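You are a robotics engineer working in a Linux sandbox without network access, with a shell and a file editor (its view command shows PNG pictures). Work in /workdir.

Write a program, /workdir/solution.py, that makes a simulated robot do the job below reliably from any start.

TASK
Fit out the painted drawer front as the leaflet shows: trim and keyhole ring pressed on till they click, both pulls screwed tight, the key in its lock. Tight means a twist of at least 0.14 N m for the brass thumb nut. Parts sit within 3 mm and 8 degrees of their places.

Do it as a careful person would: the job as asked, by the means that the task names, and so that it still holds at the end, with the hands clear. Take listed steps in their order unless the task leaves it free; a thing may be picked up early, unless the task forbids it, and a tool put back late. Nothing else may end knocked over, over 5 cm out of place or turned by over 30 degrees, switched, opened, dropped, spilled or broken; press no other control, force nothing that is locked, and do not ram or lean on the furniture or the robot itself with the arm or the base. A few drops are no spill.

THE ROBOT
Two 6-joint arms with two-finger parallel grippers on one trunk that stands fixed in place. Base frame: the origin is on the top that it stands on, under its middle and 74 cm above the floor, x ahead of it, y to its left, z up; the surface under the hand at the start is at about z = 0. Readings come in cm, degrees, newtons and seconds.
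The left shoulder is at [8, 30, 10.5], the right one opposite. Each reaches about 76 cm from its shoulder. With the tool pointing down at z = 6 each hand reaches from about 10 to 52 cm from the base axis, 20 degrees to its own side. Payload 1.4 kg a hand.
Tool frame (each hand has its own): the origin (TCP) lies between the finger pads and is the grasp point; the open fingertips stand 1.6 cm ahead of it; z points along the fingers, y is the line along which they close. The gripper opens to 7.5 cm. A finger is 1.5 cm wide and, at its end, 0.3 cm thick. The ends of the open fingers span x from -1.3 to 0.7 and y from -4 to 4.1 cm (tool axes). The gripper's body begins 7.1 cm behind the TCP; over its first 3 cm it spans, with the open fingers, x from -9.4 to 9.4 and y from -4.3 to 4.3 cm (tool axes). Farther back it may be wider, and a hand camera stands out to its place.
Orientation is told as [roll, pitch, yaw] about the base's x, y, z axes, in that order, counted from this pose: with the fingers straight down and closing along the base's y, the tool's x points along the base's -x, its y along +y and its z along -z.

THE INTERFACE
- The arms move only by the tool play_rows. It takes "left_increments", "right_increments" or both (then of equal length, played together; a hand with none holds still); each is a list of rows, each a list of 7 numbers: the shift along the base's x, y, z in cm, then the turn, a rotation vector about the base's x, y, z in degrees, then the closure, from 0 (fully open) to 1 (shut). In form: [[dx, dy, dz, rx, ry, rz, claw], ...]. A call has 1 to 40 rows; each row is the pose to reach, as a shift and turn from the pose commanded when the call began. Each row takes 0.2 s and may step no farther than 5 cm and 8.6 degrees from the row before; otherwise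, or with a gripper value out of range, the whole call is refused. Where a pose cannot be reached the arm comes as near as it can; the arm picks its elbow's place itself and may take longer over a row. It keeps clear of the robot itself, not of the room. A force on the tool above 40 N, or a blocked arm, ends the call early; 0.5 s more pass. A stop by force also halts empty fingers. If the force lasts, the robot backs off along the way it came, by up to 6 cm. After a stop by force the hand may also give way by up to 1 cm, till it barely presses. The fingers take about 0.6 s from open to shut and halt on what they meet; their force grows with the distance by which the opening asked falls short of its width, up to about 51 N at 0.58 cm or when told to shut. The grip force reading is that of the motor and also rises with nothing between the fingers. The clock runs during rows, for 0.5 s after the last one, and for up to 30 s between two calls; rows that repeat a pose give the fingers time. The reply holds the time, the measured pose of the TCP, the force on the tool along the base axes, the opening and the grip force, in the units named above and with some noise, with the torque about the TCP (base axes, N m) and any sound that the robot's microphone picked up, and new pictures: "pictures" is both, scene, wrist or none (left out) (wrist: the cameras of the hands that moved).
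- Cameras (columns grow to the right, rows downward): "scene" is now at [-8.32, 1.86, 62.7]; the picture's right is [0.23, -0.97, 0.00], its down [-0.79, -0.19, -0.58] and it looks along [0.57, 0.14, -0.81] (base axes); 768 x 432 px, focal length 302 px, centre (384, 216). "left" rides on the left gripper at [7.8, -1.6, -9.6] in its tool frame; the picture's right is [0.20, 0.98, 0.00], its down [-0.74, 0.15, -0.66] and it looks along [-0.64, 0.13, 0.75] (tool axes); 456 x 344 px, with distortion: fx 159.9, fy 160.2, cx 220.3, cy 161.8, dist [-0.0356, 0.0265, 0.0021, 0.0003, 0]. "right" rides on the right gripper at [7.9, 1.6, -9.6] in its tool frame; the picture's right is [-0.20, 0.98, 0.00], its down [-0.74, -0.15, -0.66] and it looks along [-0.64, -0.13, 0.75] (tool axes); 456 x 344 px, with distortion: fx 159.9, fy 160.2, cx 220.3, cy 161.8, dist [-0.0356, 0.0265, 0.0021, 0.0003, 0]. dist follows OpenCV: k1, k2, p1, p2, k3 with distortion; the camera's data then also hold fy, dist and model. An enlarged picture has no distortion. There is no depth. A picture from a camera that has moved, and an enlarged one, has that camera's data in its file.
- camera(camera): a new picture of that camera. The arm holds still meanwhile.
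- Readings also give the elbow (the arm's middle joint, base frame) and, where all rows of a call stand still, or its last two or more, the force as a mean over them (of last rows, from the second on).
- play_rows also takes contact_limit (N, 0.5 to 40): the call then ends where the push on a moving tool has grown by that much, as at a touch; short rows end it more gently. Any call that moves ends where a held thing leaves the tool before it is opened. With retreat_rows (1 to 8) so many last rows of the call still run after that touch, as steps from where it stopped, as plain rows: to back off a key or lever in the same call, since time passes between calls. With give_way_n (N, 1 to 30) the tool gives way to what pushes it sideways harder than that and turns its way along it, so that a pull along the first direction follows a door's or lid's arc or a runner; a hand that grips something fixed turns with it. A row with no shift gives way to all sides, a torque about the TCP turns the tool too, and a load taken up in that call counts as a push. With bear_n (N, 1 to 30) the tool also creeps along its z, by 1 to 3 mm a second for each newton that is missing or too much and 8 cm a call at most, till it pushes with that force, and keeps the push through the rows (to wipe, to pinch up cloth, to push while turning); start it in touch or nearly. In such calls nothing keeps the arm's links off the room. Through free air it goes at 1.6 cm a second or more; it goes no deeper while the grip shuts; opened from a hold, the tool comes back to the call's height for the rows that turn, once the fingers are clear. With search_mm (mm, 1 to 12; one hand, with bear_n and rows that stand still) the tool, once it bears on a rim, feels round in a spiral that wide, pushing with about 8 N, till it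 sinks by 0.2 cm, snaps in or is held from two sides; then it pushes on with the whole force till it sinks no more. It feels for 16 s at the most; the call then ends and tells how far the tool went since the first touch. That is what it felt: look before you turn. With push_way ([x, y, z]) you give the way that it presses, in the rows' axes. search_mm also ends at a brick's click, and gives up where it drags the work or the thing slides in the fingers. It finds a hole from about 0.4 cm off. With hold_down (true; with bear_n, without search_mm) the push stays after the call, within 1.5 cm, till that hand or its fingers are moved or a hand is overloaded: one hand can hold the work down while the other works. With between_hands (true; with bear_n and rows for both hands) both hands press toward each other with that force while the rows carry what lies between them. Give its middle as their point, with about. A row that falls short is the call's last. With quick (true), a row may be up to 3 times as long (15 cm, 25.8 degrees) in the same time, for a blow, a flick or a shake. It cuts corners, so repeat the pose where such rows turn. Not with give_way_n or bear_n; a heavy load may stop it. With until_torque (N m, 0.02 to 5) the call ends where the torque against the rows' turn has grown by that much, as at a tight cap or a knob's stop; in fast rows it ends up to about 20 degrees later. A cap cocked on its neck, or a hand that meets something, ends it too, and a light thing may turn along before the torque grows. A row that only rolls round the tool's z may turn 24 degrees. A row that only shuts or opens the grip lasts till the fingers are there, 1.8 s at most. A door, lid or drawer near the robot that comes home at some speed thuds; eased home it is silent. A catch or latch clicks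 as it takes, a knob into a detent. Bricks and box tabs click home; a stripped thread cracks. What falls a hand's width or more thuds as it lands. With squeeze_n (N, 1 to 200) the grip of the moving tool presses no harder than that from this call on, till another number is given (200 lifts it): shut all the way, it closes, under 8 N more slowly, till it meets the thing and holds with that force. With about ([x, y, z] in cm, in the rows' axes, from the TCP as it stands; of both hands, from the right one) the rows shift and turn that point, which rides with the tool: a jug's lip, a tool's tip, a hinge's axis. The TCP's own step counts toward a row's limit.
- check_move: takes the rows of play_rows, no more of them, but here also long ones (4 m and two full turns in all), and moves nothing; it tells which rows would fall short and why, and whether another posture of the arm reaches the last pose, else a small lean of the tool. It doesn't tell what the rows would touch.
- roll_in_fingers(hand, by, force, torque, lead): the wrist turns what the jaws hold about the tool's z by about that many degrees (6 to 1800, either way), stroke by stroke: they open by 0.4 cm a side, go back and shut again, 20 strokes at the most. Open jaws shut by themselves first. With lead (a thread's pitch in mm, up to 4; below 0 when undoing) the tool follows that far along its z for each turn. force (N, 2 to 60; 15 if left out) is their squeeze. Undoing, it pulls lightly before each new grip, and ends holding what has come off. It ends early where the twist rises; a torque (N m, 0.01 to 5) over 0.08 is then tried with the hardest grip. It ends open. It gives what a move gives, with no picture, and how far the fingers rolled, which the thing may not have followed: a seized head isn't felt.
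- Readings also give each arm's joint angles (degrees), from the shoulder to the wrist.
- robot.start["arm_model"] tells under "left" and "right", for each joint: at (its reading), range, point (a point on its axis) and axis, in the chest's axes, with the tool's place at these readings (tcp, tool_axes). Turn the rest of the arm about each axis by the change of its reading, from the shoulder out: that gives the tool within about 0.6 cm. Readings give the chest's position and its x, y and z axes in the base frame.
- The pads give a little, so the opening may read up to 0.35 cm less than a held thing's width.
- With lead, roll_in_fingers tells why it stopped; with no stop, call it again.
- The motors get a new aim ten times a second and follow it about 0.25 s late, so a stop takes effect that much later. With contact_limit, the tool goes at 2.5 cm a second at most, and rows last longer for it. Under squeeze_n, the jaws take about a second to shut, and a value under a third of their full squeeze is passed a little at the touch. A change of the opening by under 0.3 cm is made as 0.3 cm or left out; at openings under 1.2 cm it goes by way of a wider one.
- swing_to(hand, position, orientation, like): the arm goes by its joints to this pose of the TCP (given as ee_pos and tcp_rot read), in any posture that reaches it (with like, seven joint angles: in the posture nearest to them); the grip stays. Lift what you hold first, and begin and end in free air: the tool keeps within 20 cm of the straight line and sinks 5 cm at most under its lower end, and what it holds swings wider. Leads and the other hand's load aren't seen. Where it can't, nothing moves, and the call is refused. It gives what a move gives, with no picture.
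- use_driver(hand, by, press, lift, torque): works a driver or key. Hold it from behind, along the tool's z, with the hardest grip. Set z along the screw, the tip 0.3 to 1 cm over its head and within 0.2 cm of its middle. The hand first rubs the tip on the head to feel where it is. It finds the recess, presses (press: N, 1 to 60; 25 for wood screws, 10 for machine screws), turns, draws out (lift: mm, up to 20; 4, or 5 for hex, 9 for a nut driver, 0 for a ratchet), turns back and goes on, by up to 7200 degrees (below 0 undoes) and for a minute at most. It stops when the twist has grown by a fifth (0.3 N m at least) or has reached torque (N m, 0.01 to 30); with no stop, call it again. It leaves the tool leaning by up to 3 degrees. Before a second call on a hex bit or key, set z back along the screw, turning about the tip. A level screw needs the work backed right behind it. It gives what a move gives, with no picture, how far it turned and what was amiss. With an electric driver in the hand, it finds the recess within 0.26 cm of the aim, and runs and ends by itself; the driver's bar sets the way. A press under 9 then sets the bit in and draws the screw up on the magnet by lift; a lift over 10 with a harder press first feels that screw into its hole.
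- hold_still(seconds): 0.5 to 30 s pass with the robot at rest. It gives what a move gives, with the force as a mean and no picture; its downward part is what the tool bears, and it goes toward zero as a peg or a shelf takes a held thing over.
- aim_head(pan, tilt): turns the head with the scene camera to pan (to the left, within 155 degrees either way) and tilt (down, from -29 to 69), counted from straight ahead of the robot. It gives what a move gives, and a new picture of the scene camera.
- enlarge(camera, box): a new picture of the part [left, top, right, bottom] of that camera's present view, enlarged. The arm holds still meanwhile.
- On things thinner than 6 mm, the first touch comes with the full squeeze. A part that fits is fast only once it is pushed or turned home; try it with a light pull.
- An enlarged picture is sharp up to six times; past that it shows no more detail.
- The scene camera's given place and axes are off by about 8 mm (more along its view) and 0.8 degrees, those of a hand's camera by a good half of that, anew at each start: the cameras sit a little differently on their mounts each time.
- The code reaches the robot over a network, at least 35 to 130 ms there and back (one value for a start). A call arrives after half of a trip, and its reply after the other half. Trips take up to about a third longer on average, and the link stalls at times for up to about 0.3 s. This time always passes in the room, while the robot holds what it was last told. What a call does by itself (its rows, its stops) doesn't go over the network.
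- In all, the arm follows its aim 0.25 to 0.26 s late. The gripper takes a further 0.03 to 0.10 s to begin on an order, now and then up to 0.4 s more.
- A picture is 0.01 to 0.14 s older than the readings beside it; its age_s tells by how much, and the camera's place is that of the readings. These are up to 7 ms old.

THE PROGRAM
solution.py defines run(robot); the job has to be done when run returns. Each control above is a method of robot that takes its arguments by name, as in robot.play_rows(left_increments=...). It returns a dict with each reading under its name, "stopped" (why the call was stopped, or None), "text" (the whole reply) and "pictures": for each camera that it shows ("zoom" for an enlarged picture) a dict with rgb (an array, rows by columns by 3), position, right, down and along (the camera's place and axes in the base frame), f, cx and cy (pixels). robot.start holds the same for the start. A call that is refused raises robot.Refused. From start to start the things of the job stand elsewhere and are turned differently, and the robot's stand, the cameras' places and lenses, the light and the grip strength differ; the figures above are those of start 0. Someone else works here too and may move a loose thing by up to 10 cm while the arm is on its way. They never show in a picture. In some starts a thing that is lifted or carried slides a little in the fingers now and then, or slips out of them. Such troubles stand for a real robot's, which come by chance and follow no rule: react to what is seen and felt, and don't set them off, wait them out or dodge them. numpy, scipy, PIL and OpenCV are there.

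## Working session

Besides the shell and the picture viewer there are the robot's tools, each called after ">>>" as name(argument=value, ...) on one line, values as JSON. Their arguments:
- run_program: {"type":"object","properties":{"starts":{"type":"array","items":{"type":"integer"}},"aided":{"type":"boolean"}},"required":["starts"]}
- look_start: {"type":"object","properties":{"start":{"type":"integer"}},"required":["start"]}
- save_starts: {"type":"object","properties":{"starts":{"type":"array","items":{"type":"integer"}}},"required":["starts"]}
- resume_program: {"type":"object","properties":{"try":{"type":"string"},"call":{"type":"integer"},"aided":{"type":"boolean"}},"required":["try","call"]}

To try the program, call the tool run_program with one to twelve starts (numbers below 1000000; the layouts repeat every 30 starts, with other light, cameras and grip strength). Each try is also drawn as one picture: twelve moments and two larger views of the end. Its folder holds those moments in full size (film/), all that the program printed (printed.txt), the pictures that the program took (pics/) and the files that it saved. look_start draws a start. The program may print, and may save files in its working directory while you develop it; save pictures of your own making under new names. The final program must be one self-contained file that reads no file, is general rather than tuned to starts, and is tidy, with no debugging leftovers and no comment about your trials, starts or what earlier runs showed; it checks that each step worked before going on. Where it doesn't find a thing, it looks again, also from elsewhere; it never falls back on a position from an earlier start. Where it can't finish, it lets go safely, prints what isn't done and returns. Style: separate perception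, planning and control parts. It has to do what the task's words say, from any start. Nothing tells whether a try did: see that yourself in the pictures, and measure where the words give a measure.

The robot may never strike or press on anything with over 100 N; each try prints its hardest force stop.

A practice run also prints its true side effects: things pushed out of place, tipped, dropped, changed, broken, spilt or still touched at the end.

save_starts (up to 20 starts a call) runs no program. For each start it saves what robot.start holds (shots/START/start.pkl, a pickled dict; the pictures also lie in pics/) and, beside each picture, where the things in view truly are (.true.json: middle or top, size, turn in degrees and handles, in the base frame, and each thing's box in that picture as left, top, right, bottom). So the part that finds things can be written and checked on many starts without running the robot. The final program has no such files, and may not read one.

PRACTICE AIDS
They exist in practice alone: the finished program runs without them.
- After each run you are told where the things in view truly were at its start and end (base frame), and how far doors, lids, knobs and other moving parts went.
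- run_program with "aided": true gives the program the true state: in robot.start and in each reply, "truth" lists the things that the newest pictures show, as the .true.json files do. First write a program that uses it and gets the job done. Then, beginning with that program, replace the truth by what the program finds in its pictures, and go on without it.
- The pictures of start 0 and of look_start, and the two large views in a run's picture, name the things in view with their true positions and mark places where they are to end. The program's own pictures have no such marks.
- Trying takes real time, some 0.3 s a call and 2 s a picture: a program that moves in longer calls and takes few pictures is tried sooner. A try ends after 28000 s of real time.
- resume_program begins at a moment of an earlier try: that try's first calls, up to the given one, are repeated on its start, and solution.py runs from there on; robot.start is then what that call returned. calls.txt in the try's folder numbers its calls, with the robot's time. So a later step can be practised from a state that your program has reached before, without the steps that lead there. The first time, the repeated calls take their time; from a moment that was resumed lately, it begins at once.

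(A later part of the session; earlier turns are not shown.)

```bash
cd /workdir && cat src/p90*.py src/p60*.py
```

```text
# ======================================================================================
# The job
# ======================================================================================

class Job:
    ATTEMPTS = 14
    SEARCH_PLACES = [np.array([x, s * y, SHEET_LEVEL]) for ring in
                     (((17, 41), (2, 42), (-12, 36), (15, 28)), ((21, 12), (0, 12), (-13, 12))) for s in SIGNS for x, y in ring]

    def __init__(self, robot):
        link = Link(robot)
        self.head, self.bench = Head(link), Bench()
        link.base = inverse(self.head.find_kit())
        left, right = Arm(link, "left"), Arm(link, "right")
        mast = (*apply(link.base, [(0, 0, 0), (-3, 0, 60)]), 3.0)
        self.hands = {arm.side: Hand(arm, self.bench, [mast, *other.linkage.limbs(PARKED)])
                      for arm, other in ((left, right), (right, left))}

    def use(self, side):
        """Parks the other hand, and makes this one ready."""
        for other in self.hands.keys() - {side}:
            self.hands[other].park()
        if not self.hands[side].calibrated:
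            self.hands[side].calibrate()
        return self.hands[side]

    # ---- finding parts

    def search_from_above(self):
        bodies = []
        for hand in self.hands.values():
            hand.park()
            bodies += [(limbs_shape(hand.arm.linkage.limbs(hand.arm.angles())), np.eye(4)), hand.arm.gripper()]
        wide, enlarged = self.head.overview(self.bench.scenery(), bodies)
        self.bench.leaflet = self.bench.leaflet or moved(leaflet_pieces(), find_leaflet(wide))
        known = list(self.bench.parts)
        self.bench.clutter = survey(self.bench, enlarged, bodies).clutter()
        for part in set(self.bench.parts) - set(known):
            part.quality = min(part.quality, SURE_QUALITY - 0.01)

    def search_near(self, place):
        ways = {side: hand.space().vantage(place[None], (0, 0, 12), range(-90, 91, 30)) for side, hand in self.hands.items()}
        side = min(ways, key=lambda side: ways[side][0] + self.hands[side].parked)
        if np.isfinite(ways[side][0]):
            hand = self.use(side)
            hand.arm.opening = OPEN_GAP
            hand.hover(ways[side][1])
            hand.look()
            hand.search()

    def searches(self):
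        """Ways to look for a part: with the head, then with a hand, first near where one has gone missing."""
        for _ in range(3):
            yield self.search_from_above
            missed = self.bench.refuted[-1:]
            for place in sorted(self.SEARCH_PLACES, key=lambda place: np.linalg.norm(place - missed) if missed else 0):
                yield functools.partial(self.search_near, place)
            yield self.bench.expect_key

    def take_stock(self):
        """Looks round once, until all the parts are known, so that no hand comes down on one."""
        for search in itertools.islice(self.searches(), len(self.SEARCH_PLACES) + 1):
            if all(len(self.bench.loose(kind)) == len(self.bench.free_seats(kind)) for kind in LEAFLET_ORDER):
                break
            try:
                search()
            except Setback as setback:
                print(f"Setback: {setback}")

    def find(self, kind, searches):
        """The loose part to take next: one that is in the way on the board, else the one that was seen best."""
        while not self.bench.loose(kind):
            search = next(searches, None)
            if search is None:
                raise Unfinished(f"no {kind.name} is to be found")
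            search()
        return max(self.bench.loose(kind), key=lambda part: part.quality + within(part.middle(), BOARD_OUTLINE))

    # ---- fitting parts

    def plan(self, part):
        part.pose = self.bench.relief([part]).unsunk(part.kind.shape, part.pose)
        spaces = {side: hand.space([part]) for side, hand in self.hands.items()}
        planner = MovePlanner(part.kind, self.bench.free_seats(part.kind), spaces)
        move = planner.best(part.pose, {side: hand.arm.pose() for side, hand in self.hands.items()})
        if not np.isfinite(move.cost):
            self.bench.refute(part)
            raise Setback(f"the {part.kind.name} can't be taken where it lies")
        return move

    def approach(self, part):
        """Brings a hand over the part until a close look bears out the plan; gives the part as seen, and the plan."""
        move = self.plan(part)
        for looks_left in (3, 2, 1, 0):
            hand = self.use(move.side)
            hand.arm.opening = move.width + part.kind.play
            hand.hover(move.tool(), 5)
            if looks_left:
                part = hand.examine(part)
                before, move = move, self.plan(part)
                if move.resembles(before):
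                    break
        return part, move

    def carry(self, part):
        """Takes the part to a seat, or to a stop on its way there; tells whether it is fitted."""
        part, move = self.approach(part)
        hand = self.hands[move.side]
        hand.take(part, move)
        if move.seat is None:
            hand.put_down(move.goal)
            return False
        part = NutTurner(hand, move.seat).run() if part.kind.fixing == "screw" else hand.fit(move.goal)
        part.pose, part.seat = move.goal, move.seat
        return True

    def recover(self):
        for hand in self.hands.values():
            fallen = None if hand.parked else hand.back_off()
            if fallen is not None:
                self.bench.refuted.append(fallen * [1, 1, 0] + 5 * Z_AXIS)
                self.search_near(fallen * [1, 1, 0])

    def fit_one(self, kind):
        searches, upset = self.searches(), False
        for _ in range(self.ATTEMPTS):
            try:
                if upset:
                    self.recover()
                upset = False
                if self.carry(self.find(kind, searches)):
                    return
            except Setback as setback:
                print(f"Setback: {setback}")
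                upset = True
        raise Unfinished(f"a {kind.name} couldn't be fitted")

    def withdraw(self):
        for hand in self.hands.values():
            for _ in range(3):
                try:
                    if hand.held or hand.arm.gap() < 3:
                        hand.back_off()
                    hand.park()
                    break
                except Setback as setback:
                    print(f"Setback: {setback}")

    def run(self):
        try:
            self.take_stock()
            for kind in LEAFLET_ORDER:
                while self.bench.free_seats(kind):
                    self.fit_one(kind)
            print("The drawer front is fitted out.")
        except Unfinished as reason:
            missing = [f"{len(self.bench.free_seats(kind))} x {kind.name}" for kind in LEAFLET_ORDER if self.bench.free_seats(kind)]
            print(f"Stopped, as {reason}. Not fitted: {', '.join(missing)}.")
        self.withdraw()


def run(robot):
    try:
        job = Job(robot)
    except Setback as reason:
        print(f"Nothing is fitted, as {reason}.")
    else:
        job.run()


# ======================================================================================
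# Planning: clearance, routes and grasps
# ======================================================================================

def finger_samples():
    """Points on the faces of the finger on the +y side, with the jaws shut."""
    sections = np.array([FINGER_TIP, FINGER_WAIST, FINGER_ROOT])
    sections[0, :, 2] = FINGERTIP
    sections = np.vstack([np.linspace(sections[0], sections[1], 8), np.linspace(sections[1], sections[2], 4)[1:]])
    return np.vstack([np.linspace(section[:2], section[2:], 5).reshape(-1, 3) for section in sections])


def housing_samples():
    """Points on the gripper's carriages, its motors and its camera."""
    def grid(*ranges):
        return np.array(list(itertools.product(*(np.linspace(*r) for r in ranges))))
    motors = np.vstack([at_height(circle(3.2, (-4.4, 0), 8), z) for z in (-11, -15, -19)])
    return np.vstack([grid((-8, 0.7, 5), (-5.5, 5.5, 7), (-7, -7, 1)), grid((2, 9.4, 5), (-3, 3, 4), (-11, -8.2, 2)), motors])


FINGER_SAMPLES, HOUSING_SAMPLES = finger_samples(), housing_samples()
PAD = np.array([-0.05, 0, FINGERTIP - 0.4])
LEAVING_PLAY = 0.8


def both_fingers(gap):
    finger = FINGER_SAMPLES + [0, gap / 2, 0]
    return np.vstack([finger, finger * [1, -1, 1]])


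def tool_axes(yaw, lean=0.0):
    """The fingers turned about z from straight down, and leaning about the line along which they close."""
    return rotation(yaw * Z_AXIS) @ rotation(lean * Y_AXIS) @ FINGERS_DOWN


def distance_to_segment(points, start, end):
    run = end - start
    share = np.clip(((points - start) * run).sum(axis=-1) / (run * run).sum(axis=-1), 0, 1)
    return np.linalg.norm(points - start - share[..., None] * run, axis=-1)


def shortfall(room, wanted, scale):
    return np.clip((wanted - room) / scale, 0, 1)


class Workspace:
    """Where one arm can hold its gripper, given the rest of the robot and the things on the table.

    The rest of the robot is a list of limbs (start, end, radius).
    """
    HOVER = 3.0

    def __init__(self, errors, others, relief, clutter):
        self.errors, self.linkage, self.others = errors, errors.linkage, others
        self.relief, self.clutter = relief, clutter

    def room_to_robot(self, poses, angles):
        points = carry_points(poses, np.vstack([HOUSING_SAMPLES[::2], both_fingers(4)[::40]]))
        shoulders, elbows = (joint[..., None, :] for joint in self.linkage.upper_arms(angles))
        limbs = [(shoulders, elbows, LIMB_RADIUS), self.linkage.limbs(self.linkage.rest)[0], *self.others]
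        return np.min([distance_to_segment(points, start, end).min(axis=-1) - radius for start, end, radius in limbs], axis=0)

    def costs(self, poses, gap):
        """How ill each pose suits the tool with that opening; infinite where it can't be taken."""
        costs = np.full(len(poses), np.inf)
        upright = np.flatnonzero((np.abs(poses[:, 2, 1]) < 0.52) & (poses[:, 2, 2] < -0.55))
        angles = self.errors.angles_for(poses[upright])
        above = self.errors.angles_for(make_pose(position=self.HOVER * Z_AXIS) @ poses[upright])
        slack = np.minimum(self.linkage.slack(angles), self.linkage.slack(above) + 2)
        reachable = np.flatnonzero(slack > 0)
        for some in np.array_split(reachable, len(reachable) // 500 + 1):
            costs[upright[some]] = self.prices(poses[upright[some]], angles[some], gap) + shortfall(slack[some], 6, 6)
        return costs

    def prices(self, poses, angles, gap):
        fingers, housing = carry_points(poses, both_fingers(gap)), carry_points(poses, HOUSING_SAMPLES)
        finger_room, housing_room = self.relief.clearance(fingers), self.relief.clearance(housing, 1.05)
        robot_room = self.room_to_robot(poses, angles)
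        lean = np.degrees(np.arccos(np.clip(-poses[:, 2, 2], -1, 1)))
        prices = (15 * shortfall(finger_room, 0.1, 0.1) + 30 * shortfall(finger_room, 0, 0.6)
                  + 3 * shortfall(self.relief.clearance(fingers, 0.15), 0.1, 0.1)
                  + shortfall(self.relief.clearance(fingers, 0.45), 0.1, 0.3)
                  + 10 * shortfall(housing_room, 1.2, 0.8) + 10 * shortfall(robot_room, 2.5, 2)
                  + 8 * shortfall(self.clutter.clearance(housing, 1.05), 1.5, 3)
                  + (lean / 20) ** 2 + 20 * np.abs(poses[:, 2, 1]) + 0.3 * (angles[:, 5] / 100) ** 2)
        return np.where((housing_room > 0) & (robot_room > 0), prices, np.inf)

    def vantage(self, places, aim, yaws):
        """The cost and the pose of the best way to have one of the places at the point `aim` of the tool's frame."""
        axes = [tool_axes(yaw, lean) for yaw in yaws for lean in range(-40, 41, 10)]
        poses = np.array([make_pose(turn, place - turn @ aim) for place in places for turn in axes])
        costs = self.costs(poses, OPEN_GAP) + np.repeat(0.1 * np.arange(len(places)), len(axes))
        return costs.min(), poses[costs.argmin()]

    def stroke(self, tool, centre):
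        """The first pose and the angle of the longest clockwise turn that the tool can make about an upright axis."""
        poses = np.array([turned_about(tool, centre, -turn) for turn in range(0, 720, 6)])
        angles = self.errors.angles_for(poses)
        free = (self.linkage.slack(angles) > 0) & (self.room_to_robot(poses, angles) > 2)
        longest = max(np.split(poses, np.flatnonzero(~free)), key=len)
        return longest[min(1, len(longest) - 1)], 6 * max(len(longest) - 2, 0)

    def lifted(self, angles, level):
        """The angles with the tool raised to the level, leaning outward as far as its reach demands."""
        pose = self.errors.true_pose(angles)
        if pose[2, 3] >= level:
            return angles
        hinge = self.linkage.chain(angles)[2][1]
        poses = np.array([nudged(pose, np.r_[0, 0, level - pose[2, 3], -lean * hinge]) for lean in range(0, 45, 3)])
        options = self.errors.angles_for(poses)
        slack = self.linkage.slack(options)
        if slack.max() < -2:
            return angles - [0, 1.2 * (level - pose[2, 3]), 0, 0, 0, 0]
        return options[np.argmax(np.minimum(slack, 0))]

    def route(self, start, goal, load):
        """Sets of angles that lead up, across and down to the goal; the load is points that ride with the tool."""
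        options = []
        for level in (-2, 2, 4, 6, 8, 10, 13, 16, 20):
            nodes = [self.lifted(start, level), self.lifted(goal, level)]
            poses = np.array([self.errors.true_pose(angles) for angles in np.linspace(*nodes, 24)])
            points = carry_points(poses, np.vstack([HOUSING_SAMPLES, load]))
            rooms = self.clutter.clearance(points, 1.05)
            wanted = min(1.5, rooms[0], rooms[-1])
            options.append((max(0, 1.5 - self.relief.clearance(points, 1.5).min()) + 0.3 * (wanted - min(wanted, rooms.min())), nodes))
            if options[-1][0] == 0:
                break
        return min(options, key=lambda option: option[0])[1] + [goal]


@dataclass
class Move:
    """One carry: a hand takes a part that lies at the source, with the grasp, and brings it to the goal."""
    side: str
    source: np.ndarray
    grasp: np.ndarray    # the tool's pose in the part's frame
    aside: float         # the open fingers come down this far off it, to keep clear of what is beside the part
    width: float
    goal: np.ndarray
    seat: np.ndarray     # None where the goal is only a stop for a new grasp
    cost: float

    def tool(self):
        return self.source @ self.grasp @ flat_pose(0, self.aside, 0)

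    def resembles(self, other):
        step = step_between(self.tool(), other.tool())
        return self.side == other.side and np.linalg.norm(step[:3]) < 1.2 and np.linalg.norm(step[3:]) < 17


def grasps_of(kind):
    """The tool's poses in the part's frame, the part's width between the fingers in each, and what each costs."""
    leans = np.arange(-172.5, 181, 7.5) if len(kind.rests) > 1 else np.arange(-45, 46, 7.5)
    grasps = []
    for point, yaws, width, cost in kind.pinches:
        for yaw, lean in itertools.product(yaws, leans):
            axes = tool_axes(yaw, lean)
            pose = make_pose(axes, point - axes @ PAD)
            if abs(lean) <= 45:
                pose = raised(pose, max(0, kind.floor - apply(pose, FINGER_SAMPLES)[:, 2].min()))
            grasps += [(pose @ flat_pose(0, 0, bite), width, cost + price) for bite, price in kind.bites]
    return map(np.array, zip(*grasps))


def toppled(kind, pose):
    """How a part comes to rest that is let go in this pose: a round one falls flat if it leans only a little."""
    if abs(pose[2, 2]) < np.cos(np.radians(kind.rights + 1)):
        return pose
    flat = make_pose(turn_onto(pose[:3, 2], np.sign(pose[2, 2]) * Z_AXIS) @ pose[:3, :3], pose[:3, 3])
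    lowest = [apply(either, kind.shape.points)[:, 2].min() for either in (pose, flat)]
    return raised(flat, lowest[0] - lowest[1] - 0.1)


def pinched(grip, grasp):
    """The part's pose in the tool's frame, once the closing fingers have centred it and squared it up."""
    squared = make_pose(turn_onto(grip[:3, :3] @ grasp[:3, 1], Y_AXIS), PAD) @ shifted(grip, -PAD)
    return shifted(squared, -Y_AXIS * (squared @ grasp)[1, 3])


class MovePlanner:
    """Plans how a part gets to a seat: in one carry or, where no grasp suits both ends, by way of stops."""
    STOP_COST, DIRECT_ENOUGH = 7.0, 9.0

    def __init__(self, kind, seats, spaces):
        self.kind, self.spaces = kind, spaces
        self.grasps, self.widths, self.grasp_costs = grasps_of(kind)
        self.seats = [seat for seat in seats for _ in range(kind.symmetry)]
        self.goals = np.vstack([turns_of(seat, kind.symmetry) for seat in seats])
        self.seating = self.table(make_pose(position=kind.drop * Z_AXIS) @ self.goals, LEAVING_PLAY)
        if kind.fixing == "screw":
            self.seating += np.where(self.grasps[:, 2, 2] < -0.999, 0, np.inf)
            for table, space in zip(self.seating, spaces.values()):
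                spans = np.array([space.stroke(seat @ make_pose(FINGERS_DOWN, 2 * Z_AXIS), seat[:3, 3])[1] for seat in seats])
                table += np.repeat(np.where(spans > 90, 1000 / (spans + 1) - 4, np.inf), kind.symmetry)[:, None]
        unavoidable = (self.seating + self.grasp_costs).min(axis=(0, 2)).reshape(len(seats), -1).min(axis=1)
        self.seating -= np.repeat(np.nan_to_num(unavoidable, posinf=0), kind.symmetry)[:, None]

    def table(self, poses, play, aside=0.0):
        """The cost for each arm of holding the part in each of the poses with each grasp."""
        costs = np.empty((len(self.spaces), len(poses), len(self.grasps)))
        for width in np.unique(self.widths):
            some = self.widths == width
            tools = (poses[:, None] @ self.grasps[some] @ flat_pose(0, aside, 0)).reshape(-1, 4, 4)
            for table, space in zip(costs, self.spaces.values()):
                table[:, some] = space.costs(tools, width + play).reshape(len(poses), -1)
        return costs

    def taking(self, pose, aside=0.0):
        return self.table(turns_of(pose, self.kind.spins), self.kind.play, aside) + self.grasp_costs + 3 * bool(aside)

    def spots(self):
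        """Free places in easy reach of the one arm, of the other and of both."""
        spaces = list(self.spaces.values())
        spots = spaces[0].relief.flat_spots(min(self.kind.shape.radius, 2) + 1.8)
        spots = spots[spaces[0].clutter.height(spots, 6.0) == TABLE_LEVEL] if len(spots) else spots
        reaches = np.array([np.linalg.norm(spots[:, :2] - space.linkage.points[0, :2], axis=1) for space in spaces])
        chosen = []
        for misfit in (*np.abs(reaches - 33), *[reaches.max(axis=0) + np.maximum(36 - reaches.min(axis=0), 0)] * 2):
            apart = [spot for spot in spots[np.argsort(misfit)] if all(np.linalg.norm(spot - other) > 7 for other in chosen)]
            chosen += apart[:1]
        return chosen

    def lying(self, spot, yaw, tilt):
        axes, shape = rotation(yaw * Z_AXIS) @ rotation(tilt * Y_AXIS), self.kind.shape
        middle = axes @ (shape.low + shape.high) / 2
        return make_pose(axes, spot - [middle[0], middle[1], (shape.points @ axes[2]).min() - 0.1])

    def ways_to_stop(self):
        """Poses in which the part may come to rest, each with the poses in which to let it go."""
        kind, yaws, relief = self.kind, range(0, 360, 30), next(iter(self.spaces.values())).relief
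        for spot, tilt in itertools.product(self.spots(), kind.stops):
            if tilt % 180 == 0 and kind.spins > 1:
                tilts = tilt + np.arange(-kind.rights, kind.rights + 1, 7.5)
                yield self.lying(spot, 0, tilt), np.array([self.lying(spot, *turn) for turn in itertools.product(yaws, tilts)])
            else:
                for pose in (self.lying(spot, yaw, tilt) for yaw in yaws):
                    if np.ptp(relief.height(apply(pose, kind.shape.skin), 0.6)) < 0.05:
                        yield pose, turns_of(pose, min(kind.symmetry, 2))

    def stopping(self):
        """Poses in which to let go on the way, and for each arm and grasp the cost of that and of all that follows."""
        stops = list(self.ways_to_stop())
        if not stops:
            return self.goals[:0], self.seating[:, :0]
        taking = np.array([self.taking(rest).min(axis=1) for rest, _ in stops])
        releases = np.vstack([poses for _, poses in stops])
        stop_of = np.repeat(np.arange(len(stops)), [len(poses) for _, poses in stops])
        topples = np.radians([abs(tilt_of(pose) - tilt_of(rest)) for rest, poses in stops for pose in poses])
        leaving = self.table(releases, LEAVING_PLAY) + self.STOP_COST + topples[:, None]
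        onward = self.seating.min(axis=1)
        for _ in range(3):
            costs = leaving + (taking + onward).min(axis=(1, 2))[stop_of, None]
            onward = np.minimum(onward, costs.min(axis=1))
        return releases, costs

    def detours(self, pose, others):
        """For each goal, how much longer the ways of this part and of the others of its kind then become."""
        ways = np.linalg.norm(np.array([pose, *others])[:, None, :3, 3] - self.goals[::self.kind.symmetry, :3, 3], axis=2)
        rests = [np.delete(ways[1:], seat, axis=1) for seat in range(ways.shape[1])]
        totals = ways[0] + [rest[linear_sum_assignment(rest)].sum() for rest in rests]
        return np.repeat(totals - totals.min(), self.kind.symmetry)

    def best(self, pose, others, hands):
        """The first carry of the best way from this pose.

        `others` are the poses of the other loose parts of the kind; `hands` tells by side where the tools are now.
        """
        spun, asides = turns_of(pose, self.kind.spins), [0.0]
        taking = self.taking(pose)
        if taking.min() > self.DIRECT_ENOUGH / 3:
            asides += [s * (self.kind.play / 2 - 0.22) for s in SIGNS]
            taking = np.hstack([taking, *(self.taking(pose, aside) for aside in asides[1:])])
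        sources = np.tile(spun, (len(asides), 1, 1))
        for costs, side in zip(taking, self.spaces):
            changes = sources[:, None] @ self.grasps - hands[side]
            ways = np.linalg.norm(changes[..., :2, 3], axis=2)
            costs += 0.25 * np.linalg.norm(changes[..., :3, :3], axis=(2, 3)) + 0.02 * ways + 0.4 * np.minimum(ways, 2.5)
        swing = np.linalg.norm((self.goals - pose)[:, :3, 1], axis=1) * max(self.kind.shape.radius - 5, 0)
        goals, leaving = self.goals, self.seating + (0.5 * swing + 0.08 * self.detours(pose, others))[:, None]
        if (taking.min(axis=1) + leaving.min(axis=1)).min() > self.DIRECT_ENOUGH:
            goals, leaving = np.vstack([goals, self.stopping[0]]), np.hstack([leaving, self.stopping[1]])
        totals = taking.min(axis=1) + leaving.min(axis=1)
        arm, grasp = np.unravel_index(totals.argmin(), totals.shape)
        source, goal = taking[arm, :, grasp].argmin(), leaving[arm, :, grasp].argmin()
        return Move(list(self.spaces)[arm], sources[source], self.grasps[grasp], asides[source // len(spun)], self.widths[grasp],
                    goals[goal], self.seats[goal] if goal < len(self.seats) else None, totals.min())
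```

```bash
cd /workdir && cat src/p00*.py src/p10*.py src/p25*.py src/p27*.py src/p28*.py
```

```text
"""Fits out a painted drawer front with two arms, in the order of its leaflet.

Lengths are in cm, angles in degrees, forces in newtons. A pose is a 4 x 4 matrix.
"""
import functools
import itertools
import re
from dataclasses import dataclass

import cv2
import numpy as np
from scipy.optimize import linear_sum_assignment
from scipy.spatial.transform import Rotation


# ======================================================================================
# Geometry
# ======================================================================================

X_AXIS, Y_AXIS, Z_AXIS = np.eye(3)
UPWARD = np.r_[Z_AXIS, 0, 0, 0]
FINGERS_DOWN = np.diag([-1.0, 1.0, -1.0])


def unit(vector):
    vector = np.asarray(vector, float)
    return vector / max(np.linalg.norm(vector), 1e-12)


def rotation(vector):
    """The rotation matrix of a rotation vector."""
    return cv2.Rodrigues(np.radians(np.asarray(vector, float)))[0]


def rotation_vector(matrix):
    return np.degrees(Rotation.from_matrix(matrix).as_rotvec())


def make_pose(axes=np.eye(3), position=(0, 0, 0)):
    pose = np.eye(4)
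    pose[:3, :3], pose[:3, 3] = axes, position
    return pose


def flat_pose(x, y, z, yaw=0.0):
    return make_pose(rotation(yaw * Z_AXIS), (x, y, z))


def inverse(pose):
    return make_pose(pose[:3, :3].T, -pose[:3, :3].T @ pose[:3, 3])


def apply(pose, points):
    return np.asarray(points, float) @ pose[:3, :3].T + pose[:3, 3]


def carry_points(poses, points):
    """The points, given in the frame of each of the poses."""
    return points @ np.swapaxes(poses[..., :3, :3], -1, -2) + poses[..., None, :3, 3]


def nudged(pose, step):
    """The pose shifted by step[:3] and turned about its own origin by step[3:] (outer axes)."""
    return make_pose(rotation(step[3:]) @ pose[:3, :3], pose[:3, 3] + step[:3])


def shifted(pose, shift):
    return make_pose(pose[:3, :3], pose[:3, 3] + shift)


def raised(pose, height):
    return shifted(pose, height * Z_AXIS)


def turned_about(pose, centre, turn):
    """The pose, turned about the upright line through the centre."""
    return flat_pose(*centre, turn) @ shifted(pose, -centre)


def turns_of(pose, count):
    """The pose, turned about its own z in so many equal steps."""
    return np.array([pose @ flat_pose(0, 0, 0, 360 * index / count) for index in range(count)])


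def step_between(start, end):
    """The step for which nudged(start, step) is end."""
    return np.r_[end[:3, 3] - start[:3, 3], rotation_vector(end[:3, :3] @ start[:3, :3].T)]


def yaw_of(pose):
    return np.degrees(np.arctan2(pose[1, 0], pose[0, 0]))


def tilt_of(pose):
    return np.degrees(np.arccos(np.clip(pose[2, 2], -1, 1)))


def turn_onto(source, target):
    """The smallest rotation that takes one direction into another."""
    axis = np.cross(source, target)
    return rotation(unit(axis) * np.degrees(np.arctan2(np.linalg.norm(axis), source @ target)))


def carried_to(lever):
    """The matrix that turns a body's small step at one point into its step at a point a lever away."""
    matrix = np.eye(6)
    matrix[:3, 3:] = np.radians(np.cross(np.eye(3), lever)).T
    return matrix



# ======================================================================================
# Models: the kit, its parts and the gripper
# The kit frame has its origin on the middle of the board's top, x away from the robot, y to its left.
# ======================================================================================

SHEET_LEVEL, TABLE_LEVEL = -2.0, -3.4
SHEET_OUTLINE, BOARD_OUTLINE = rectangle(16.44, 41.93, (5.78, 0)), rectangle(8.95, 23.94)
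SIGNS = (1, -1)
LONG_SEAT_X, SHORT_SEAT_Y, LONG_PEG, SHORT_PEG = 7.1, 22.1, 15.0, 3.0
STUD_X, STUD_YS, STUD_HEIGHT = 1.6, (10.3, 16.7), 1.75
BARREL, BARREL_HEIGHT, LOCK_DEPTH = (0.4, 0.0), 0.8, 2.0
PEG_HEIGHT = 0.69
LEAF_SEAT = (0.555, 4.42)
LEAF_PEGS = ((1.3, 4.7), (-1.1, 3.8))
LEAF_OUTLINE = np.c_[
    [3.59, 2.12, 1.89, 0.81, 0.30, -0.59, -1.20, -1.90, -2.41, -3.19,
     -3.49, -2.27, -1.32, -0.80, 0.18, 0.81, 1.49, 2.11, 2.50, 3.00],
    [1.72, 1.54, 2.11, 1.65, 2.12, 1.45, 1.71, 0.85, 0.92, -0.14,
     -1.35, -2.04, -1.65, -2.12, -1.46, -1.72, -0.86, -0.91, 0.04, 0.25]]
PLATE_QUARTER = np.array([(1.4, 0.6), (1.7, 1.42), (1.2, 2.2), (1.68, 3.12), (1.19, 4.0), (1.29, 4.71), (0.58, 5.42)])
PLATE_THICKNESS, EYE_THICKNESS, EYE_SPACING = 0.5, 0.6, 3.2
KEY_BOW, KEY_HOLDER = 4.6, (20.3, -38.5)
LEAFLET_LEAN = 33


def peg(centre):
    return (lathe([(0.3, 0), (0.3, PEG_HEIGHT - 0.11)], "peg", centre, 20)
            + lathe([(0.3, PEG_HEIGHT - 0.11), (0.2, PEG_HEIGHT)], "peg_top", centre, 20))


def board_pieces():
    pieces = prism(BOARD_OUTLINE, SHEET_LEVEL, 0, "paint", "paint_side", weight=0)[:-1]
    pieces += face(BOARD_OUTLINE, 0, "paint", weight=0.3)
    pegs = []
    for s in SIGNS:
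        pieces += face(rectangle(0.63, 19.73, (s * LONG_SEAT_X, 0)), 0, "bare")
        pieces += face(rectangle(4.73, 0.63, (0, s * SHORT_SEAT_Y)), 0, "bare")
        pieces += face((0.87 * LEAF_OUTLINE + [0.5, 4.445]) * [1, s], 0, "bare")
        pegs += [(x, s * y) for x, y in LEAF_PEGS]
        for t in SIGNS:
            pieces += face(circle(1.405, (s * LONG_SEAT_X, t * SHORT_SEAT_Y)), 0, "bare")
            pegs += [(s * LONG_SEAT_X, t * SHORT_SEAT_Y), (s * LONG_SEAT_X, t * LONG_PEG),
                     (s * SHORT_PEG, t * SHORT_SEAT_Y)]
        for y in STUD_YS:
            pieces += lathe([(0.3, 0), (0.3, STUD_HEIGHT - 0.23), (0.2, STUD_HEIGHT)], "steel", (STUD_X, s * y), 20)
    pieces += [piece for centre in pegs for piece in peg(centre)]
    pieces += lathe([(0.584, 0), (0.584, BARREL_HEIGHT)], "barrel", BARREL)
    pieces += face(circle(0.584, BARREL), BARREL_HEIGHT, "bright_steel") + face(circle(0.29, BARREL), BARREL_HEIGHT, "hole")
    return pieces


def block(half_x, half_y, centre, height, weight=0.0):
    return prism(rectangle(half_x, half_y, centre), SHEET_LEVEL, SHEET_LEVEL + height, "block", "block_side", weight=weight)


def sheet_pieces():
    """The plywood sheet with the jig round the board and the rests of the pulls and the key."""
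    pieces = prism(SHEET_OUTLINE, TABLE_LEVEL, SHEET_LEVEL, "sheet", "ply_edge", weight=0)[:-1]
    pieces += face(SHEET_OUTLINE, SHEET_LEVEL, "sheet", weight=0.5)
    for s in SIGNS:
        pieces += block(0.8, 4.29, (1.1, s * 33.5), 0.45, 0.3)
        for t in SIGNS:
            pieces += block(0.6, 2.5, (s * 9.6, t * 21.5), 1.0) + block(2.5, 0.6, (s * 6.5, t * 24.6), 1.0)
            pieces += block(2.08, 0.29, (-7.2, s * 34.5 + t * 2.2), 0.8)
    return pieces + block(1.4, 1.4, KEY_HOLDER, 2.0, 0.5)


def moulding_pieces(length):
    pieces = prism(rectangle(0.785, length / 2 - 0.02), 0, 1.03, "walnut", "walnut_side")
    for y in np.linspace(-1, 1, length) * (length / 2 - 0.595):
        pieces += bead(0.437, 1.14, 0.22, "gold", (0, y))
    return pieces


def disc(radius, height, side, end):
    return face(circle(radius), 0, end, -1) + lathe([(radius, 0), (radius, height)], side) + face(circle(radius), height, end)


def washer(radius, bore, height, side, end):
    return disc(radius, height, side, end) + face(circle(bore), height, "bore") + face(circle(bore), 0, "bore", -1)


def rosette_pieces():
    pieces = disc(1.69, 1.07, "walnut_side", "walnut") + bead(0.48, 1.24, 0.24, "orange")
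    return pieces + [piece for centre in circle(0.983, count=8) for piece in bead(0.368, 1.24, 0.18, "gold", centre)]


def leaf_pieces(side):
    return prism(LEAF_OUTLINE * [1, side], 0, 1.11, "teal", "teal_side")


def plate_pieces():
    half = np.vstack([[(1.89, 0)], PLATE_QUARTER, [(0, 6)], PLATE_QUARTER[::-1] * [-1, 1]])
    pieces = prism(np.vstack([half, -half]), 0, 0.47, "brass_face", "brass")
    for s in SIGNS:
        hole = circle(0.355, (0, s * EYE_SPACING))
        pieces += face(hole, 0.47, "bore") + face(hole, 0, "bore", -1)
    boss = lathe([(0.9, 0.47), (0.9, 1.15), (0.5, 1.4)], "brass_face")[0]
    return pieces + [Piece(boss.points * [1, 1.6, 1], boss.material, None, boss.level, 0)]


def bail_pieces():
    arm = np.array([(-0.7, 3.2, 0.3, 0.27), (-1.57, 3.29, 0.3, 0.28), (-2.71, 3.61, 0.3, 0.37), (-3.8, 3.1, 0.3, 0.465),
                    (-4.16, 1.95, 0.3, 0.385), (-4.3, 1.16, 0.3, 0.385)])
    knuckle = lathe([(0.46, -1.17), (0.77, -0.68), (0.77, 0.68), (0.46, 1.17)], "brass")
    pieces = moved(knuckle, make_pose(rotation(90 * X_AXIS), (-4.3, 0, 0.3)))
    for s in SIGNS:
        eye = washer(0.85, 0.36, EYE_THICKNESS, "brass", "brass_face")
        pieces += tube(arm * [1, s, 1, 1], "brass") + moved(eye, flat_pose(0, s * EYE_SPACING, 0))
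    return pieces


def nut_pieces():
    return (lathe([(1.135, 0.12), (1.135, 1.025)], "brass")
            + lathe([(0.795, 1.6), (0.605, 2.085)], "bore") + lathe([(0.605, 2.085), (0.12, 2.4)], "brass_face"))


def key_pieces():
    bow = moved(washer(1.185, 0.55, 0.48, "key", "key_face"), make_pose(rotation(90 * Y_AXIS), (-0.24, 0, KEY_BOW)))
    return lathe([(0.12, 0), (0.228, 0.15), (0.228, KEY_BOW - 1.18)], "key") + bow


def leaflet_points(shares, widths):
    """Points of the leaning leaflet, from its foot (share 0) up to its head (share 1)."""
    return np.multiply.outer(shares, 31 * rotation(LEAFLET_LEAN * Y_AXIS)[:, 2]) + np.multiply.outer(widths, 21.2 * Y_AXIS)


def leaflet_pieces():
    """The leaflet, a little enlarged, as a flight of narrow strips."""
    return [Piece(leaflet_points(share + np.array([-1, -1, 1, 1]) / 60, np.array([-1, 1, 1, -1]) * 1.03), "paper",
                  rotation(LEAFLET_LEAN * Y_AXIS) @ -X_AXIS, -8, 0) for share in np.linspace(0, 1, 41)]


KIT = Shape(sheet_pieces() + board_pieces())

OPEN_GAP, FINGERTIP = 7.5, 1.45
FINGER_TIP = [(0.62, 0, 1.38), (0.57, 0.294, 1.38), (-0.51, 0, 1.385), (-0.51, 0.294, 1.385)]
FINGER_WAIST = [(-0.03, 0, -1.33), (0.61, 0.769, -1.34), (-1.77, 0, -0.04), (-1.77, 0.615, -0.04)]
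FINGER_ROOT = [(-0.73, 0.271, -4.94), (0.665, 2.458, -5.41), (-5.39, 0.271, -3.92), (-5.39, 1.966, -3.92)]


def box_points(low, high):
    return np.array(list(itertools.product(*zip(low, high))), float)


def finger_pieces(gap):
    return [Piece((np.array(points) + [0, gap / 2, 0]) * [1, s, 1], "finger")
            for s in SIGNS for points in (FINGER_TIP + FINGER_WAIST, FINGER_WAIST + FINGER_ROOT)]


def limbs_shape(limbs):
    """Rods round limbs, given as (start, end, radius), that only hide things."""
    rods = [piece for start, end, radius in limbs for piece in tube([(*start, radius), (*end, radius)], "finger")]
    return Shape(moved(rods, np.eye(4), 0))


def gripper_shape(gap):
    """The fingers, whose edges count, and the carriages and housing, which only hide things."""
    reach = gap / 2 + 2.7
    boxes = [((-6.2, -reach, -7.5), (0.7, reach, -5.6)), ((-8, -5.2, -13), (0, 5.2, -7))]
    return Shape(finger_pieces(gap) + [Piece(box_points(*box), "finger", None, -8, 0) for box in boxes])


@dataclass(eq=False)
class Kind:
    """A kind of part. Its frame has its origin under it and z up, as it sits on the board."""
    name: str
    shape: Shape
    fixing: str            # "click", "lay", "screw" or "insert"
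    seats: list            # its places on the board
    holes: list            # where it goes over its pegs, studs or barrel
    entry: float           # the height above its seat at which it first meets them
    symmetry: int          # how many turns about z leave it looking the same
    pinches: list          # (middle of the pads, the tool's turns about z, width, cost); turn 0 closes along y
    floor: float = 0.25    # fingertips that come from above stay over this
    play: float = 1.4      # the fingers come opened this much wider than it is
    drop: float = 0.0      # it is let go this high above its seat
    rests: tuple = (0,)    # the tilts about y at which it may be found
    stops: tuple = (0,)    # the tilts at which it may be put down for a new grasp
    rights: float = 0.0    # let go at this tilt, it still falls back on its base
    bites: tuple = ((0, 0), (-0.36, 5))    # (how much farther the fingers may reach than the pinch says, cost)

    @property
    def spins(self):
        """The turns about z that stand in for further pinches of a round part."""
        return self.symmetry if self.symmetry > 2 else 1


LEAST_QUALITY, SURE_QUALITY = 0.3, 0.72


@dataclass(eq=False)
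class Part:
    kind: Kind
    pose: np.ndarray
    quality: float = 0.5   # how well a picture has shown it to lie so
    evidence: float = 1.0  # how much of that picture it explains
    seat: np.ndarray = None

    def is_sure(self):
        """A tilted part looks much alike at other tilts, so it takes a better match to be sure of it."""
        return self.quality > (SURE_QUALITY if tilt_of(self.pose) < 15 else 0.9)

    def outline(self):
        return apply(self.pose, self.kind.shape.skin)

    def middle(self):
        return apply(self.pose, (self.kind.shape.low + self.kind.shape.high) / 2)


def across(width, z, places=(0,), pegs=np.inf):
    """Pinches across a long part, the dearer the farther they are from its middle."""
    return [((0, y, z), (90, -90), width, 0.4 * abs(y) + 6 * (y / pegs) ** 2) for y in places]


def mirrored(y):
    return [(0, s * y) for s in SIGNS]


PULL_Y = sum(STUD_YS) / 2
NUT_SEAT_Z = PLATE_THICKNESS + EYE_THICKNESS
LONG_MOULDING = Kind(
    "long moulding", Shape(moulding_pieces(40)), "click", [flat_pose(s * LONG_SEAT_X, 0, 0) for s in SIGNS],
    mirrored(LONG_PEG), PEG_HEIGHT, 2, across(1.56, 0.65, (0, 2, -2, 4, -4, 7, -7), LONG_PEG))
SHORT_MOULDING = Kind(
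    "short moulding", Shape(moulding_pieces(10)), "click", [flat_pose(0, s * SHORT_SEAT_Y, 0, 90) for s in SIGNS],
    mirrored(SHORT_PEG), PEG_HEIGHT, 2, across(1.56, 0.65, (0, 1.5, -1.5, 3, -3), SHORT_PEG))
ROSETTE = Kind(
    "rosette", Shape(rosette_pieces()), "click",
    [flat_pose(s * LONG_SEAT_X, t * SHORT_SEAT_Y, 0) for s in SIGNS for t in SIGNS],
    [(0, 0)], PEG_HEIGHT, 8, [((0, 0, 0.65), (0, 15, 30), 3.38, 0)], rests=(0, 37, 90, 180), stops=(0, 90, 180), rights=45)
LEAVES = [Kind(
    name, Shape(leaf_pieces(s)), "click", [flat_pose(LEAF_SEAT[0], s * LEAF_SEAT[1], 0)],
    (np.array(LEAF_PEGS) - LEAF_SEAT) * [1, s], PEG_HEIGHT, 1, [((0, 0, 0.65), (s * 22, s * 22 + 180), 3.7, 0)])
    for name, s in (("left leaf", 1), ("right leaf", -1))]
RING = Kind(
    "keyhole ring", Shape(washer(1.3, 0.62, 0.9, "brass", "brass_face")), "click", [flat_pose(*BARREL, 0)],
    [(0, 0)], BARREL_HEIGHT, 24, [((0, 0, 0.6), (0,), 2.58, 0)], floor=0.2,
    rests=(0, 45, 90), stops=(0, 90), rights=45)
PLATE = Kind(
    "back plate", Shape(plate_pieces()), "lay", [flat_pose(STUD_X, s * PULL_Y, 0) for s in SIGNS],
    mirrored(EYE_SPACING), STUD_HEIGHT, 2, across(3.8, 0.2), floor=-0.3, play=0.9, drop=0.55)
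BAIL = Kind(
    "bail", Shape(bail_pieces()), "lay", [flat_pose(STUD_X, s * PULL_Y, PLATE_THICKNESS) for s in SIGNS],
    mirrored(EYE_SPACING), STUD_HEIGHT - PLATE_THICKNESS, 1, [((-4.3, 0, 0.3), (90, -90), 1.54, 0)], floor=-0.15, drop=0.15)
NUT = Kind(
    "thumb nut", Shape(nut_pieces()), "screw", [flat_pose(STUD_X, s * y, NUT_SEAT_Z) for s in SIGNS for y in STUD_YS],
    [(0, 0)], STUD_HEIGHT - NUT_SEAT_Z, 24, [((0, 0, 0.6), (0,), 2.2, 0)], floor=0.2, drop=0.55,
    rests=(0, 90, 120), stops=(0, 90, 120), rights=30)
KEY = Kind(
    "key", Shape(key_pieces()), "insert", [flat_pose(*BARREL, BARREL_HEIGHT - LOCK_DEPTH)], [(0, 0)], LOCK_DEPTH, 2,
    across(0.45, KEY_BOW) + [((x, 0, KEY_BOW), (0, 180), 2.4, 8) for x in (0.3, -0.3)],
    rests=(0, 90), stops=(90,), bites=((0.7, 0), (0, 5), (-0.36, 8)))
KEY_IN_HOLDER = flat_pose(*KEY_HOLDER, SHEET_LEVEL)
LEAFLET_ORDER = [LONG_MOULDING, SHORT_MOULDING, ROSETTE, *LEAVES, RING, PLATE, BAIL, NUT, KEY]


class Relief:
    """The heights of things that stand on the table, on a grid."""
    CELL, CORNER, CELLS = 0.15, np.array([-36.0, -66.0]), (560, 880)

    def __init__(self, pieces=()):
        self.heights = np.full(self.CELLS, TABLE_LEVEL, np.float32)
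        for piece in sorted(pieces, key=lambda piece: piece.points[:, 2].max()):
            cells = (((piece.points[:, :2] - self.CORNER) / self.CELL - 0.5)[:, ::-1] * 16).astype(np.int32)
            outline = cv2.convexHull(cells) if piece.normal is None else cells
            cv2.fillPoly(self.heights, [outline], float(piece.points[:, 2].max()), shift=4)
        self.widened = {}

    @classmethod
    def places(cls):
        """The middle of each cell, on the table."""
        grid = (np.stack(np.indices(cls.CELLS, np.float32), axis=-1) + 0.5) * cls.CELL + cls.CORNER
        return np.dstack([grid, np.full(cls.CELLS, TABLE_LEVEL)])

    @classmethod
    def brush(cls, radius):
        size = 2 * int(round(radius / cls.CELL)) + 1
        return cv2.getStructuringElement(cv2.MORPH_ELLIPSE, (size, size))

    def height(self, points, margin=0.0):
        """The greatest height within the margin round each point; with a margin below zero, the least."""
        if margin not in self.widened:
            self.widened[margin] = (cv2.dilate if margin > 0 else cv2.erode)(self.heights, self.brush(abs(margin)))
        rows, columns = (np.clip(((points[..., axis] - self.CORNER[axis]) / self.CELL).astype(int), 0, self.CELLS[axis] - 1)
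                         for axis in range(2))
        return self.widened[margin][rows, columns]

    def clearance(self, points, margin=0.0):
        """How far the lowest point of each set of points stays above things."""
        return (points[..., 2] - self.height(points, margin)).min(axis=-1)

    def unsunk(self, shape, pose):
        """The pose, raised where it has been measured a little too low."""
        depth = -self.clearance(apply(pose, shape.skin), -0.3)
        return raised(pose, depth * (0 < depth < 0.45))

    def landings(self, shape, pose, way):
        """The poses, along the way through the given one, in which the shape comes to lie on something."""
        way = way / -way[2]
        poses = np.array([shifted(pose, way * depth) for depth in np.arange(-6, 6, 0.2)])
        rooms = self.clearance(carry_points(poses, shape.skin), -0.15)
        touches = np.flatnonzero((rooms[:-1] > 0) & (rooms[1:] <= 0))
        return [shifted(poses[index], way * min(rooms[index], 0.2)) for index in touches]

    def flat_spots(self, radius):
        """Places on and in front of the sheet where a disc of that radius would lie flat."""
        spots = np.array(list(itertools.product(np.arange(-18, 20), np.arange(-40, 41))))
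        disc = np.vstack([circle(r, count=int(10 * r) + 1) for r in np.arange(radius, 0, -0.6)])
        heights = self.height(spots[:, None] + disc, 0.45)
        return np.c_[spots, heights[:, 0]][np.ptp(heights, axis=1) < 0.05]


class Bench:
    """What is known to be on the table."""

    def __init__(self):
        self.parts, self.refuted, self.made = [], [], {}
        self.leaflet, self.clutter = [], Relief()
        self.expect_key()

    def expect_key(self):
        """The key is hard to make out from afar, so it is looked for in its holder."""
        if not any(part.kind is KEY for part in self.parts):
            self.parts.append(Part(KEY, KEY_IN_HOLDER, 1.0))

    def loose(self, kind=None):
        return [part for part in self.parts if part.seat is None and kind in (None, part.kind)]

    def free_seats(self, kind):
        return [seat for seat in kind.seats if not any(part.seat is seat for part in self.parts)]

    def refute(self, part):
        """Forgets a part that a closer look hasn't found, and distrusts its place."""
        self.parts = [other for other in self.parts if other is not part]
        self.refuted.append(part.pose[:3, 3])

    def doubts(self, part):
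        return sum(np.linalg.norm(place - part.pose[:3, 3]) < 2 for place in self.refuted)

    def revise(self, things, outdated):
        """Takes in newly seen things, each a list of the parts that it may be, the likeliest first.

        Each thing becomes one part at most, and of each kind no more are kept than the board has seats for.
        """
        things = things + [[part] for part in self.loose() if part not in outdated]
        options = []
        for index, thing in enumerate(things):
            options += [(part.quality * (part.evidence / thing[0].evidence) ** 2 * 0.8 ** self.doubts(part), index, part)
                        for part in thing]
        chosen = {}
        for merit, index, part in sorted(options, key=lambda option: -option[0]):
            room = len(self.free_seats(part.kind)) - sum(other.kind is part.kind for other in chosen.values())
            if index not in chosen and room > 0 and merit > LEAST_QUALITY:
                chosen[index] = part
        self.parts = [part for part in self.parts if part.seat is not None] + list(chosen.values())

    def remembered(self, make, parts):
        key = (make, len(self.leaflet), *((part.kind.name, part.pose.tobytes(), part.seat is None) for part in parts))
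        if key not in self.made:
            pieces = KIT.pieces + self.leaflet
            for part in parts:
                pieces += moved(part.kind.shape.pieces, part.pose, 0 if part.seat is None else 0.3)
            self.made = dict([*self.made.items()][-3:] + [(key, make(pieces))])
        return self.made[key]

    def scenery(self, without=()):
        """The kit and the parts as one shape, in which the edges of loose parts don't count."""
        return self.remembered(Shape, [part for part in self.parts if part not in without])

    def relief(self, without=()):
        return self.remembered(Relief, [part for part in self.parts if part not in without])
```

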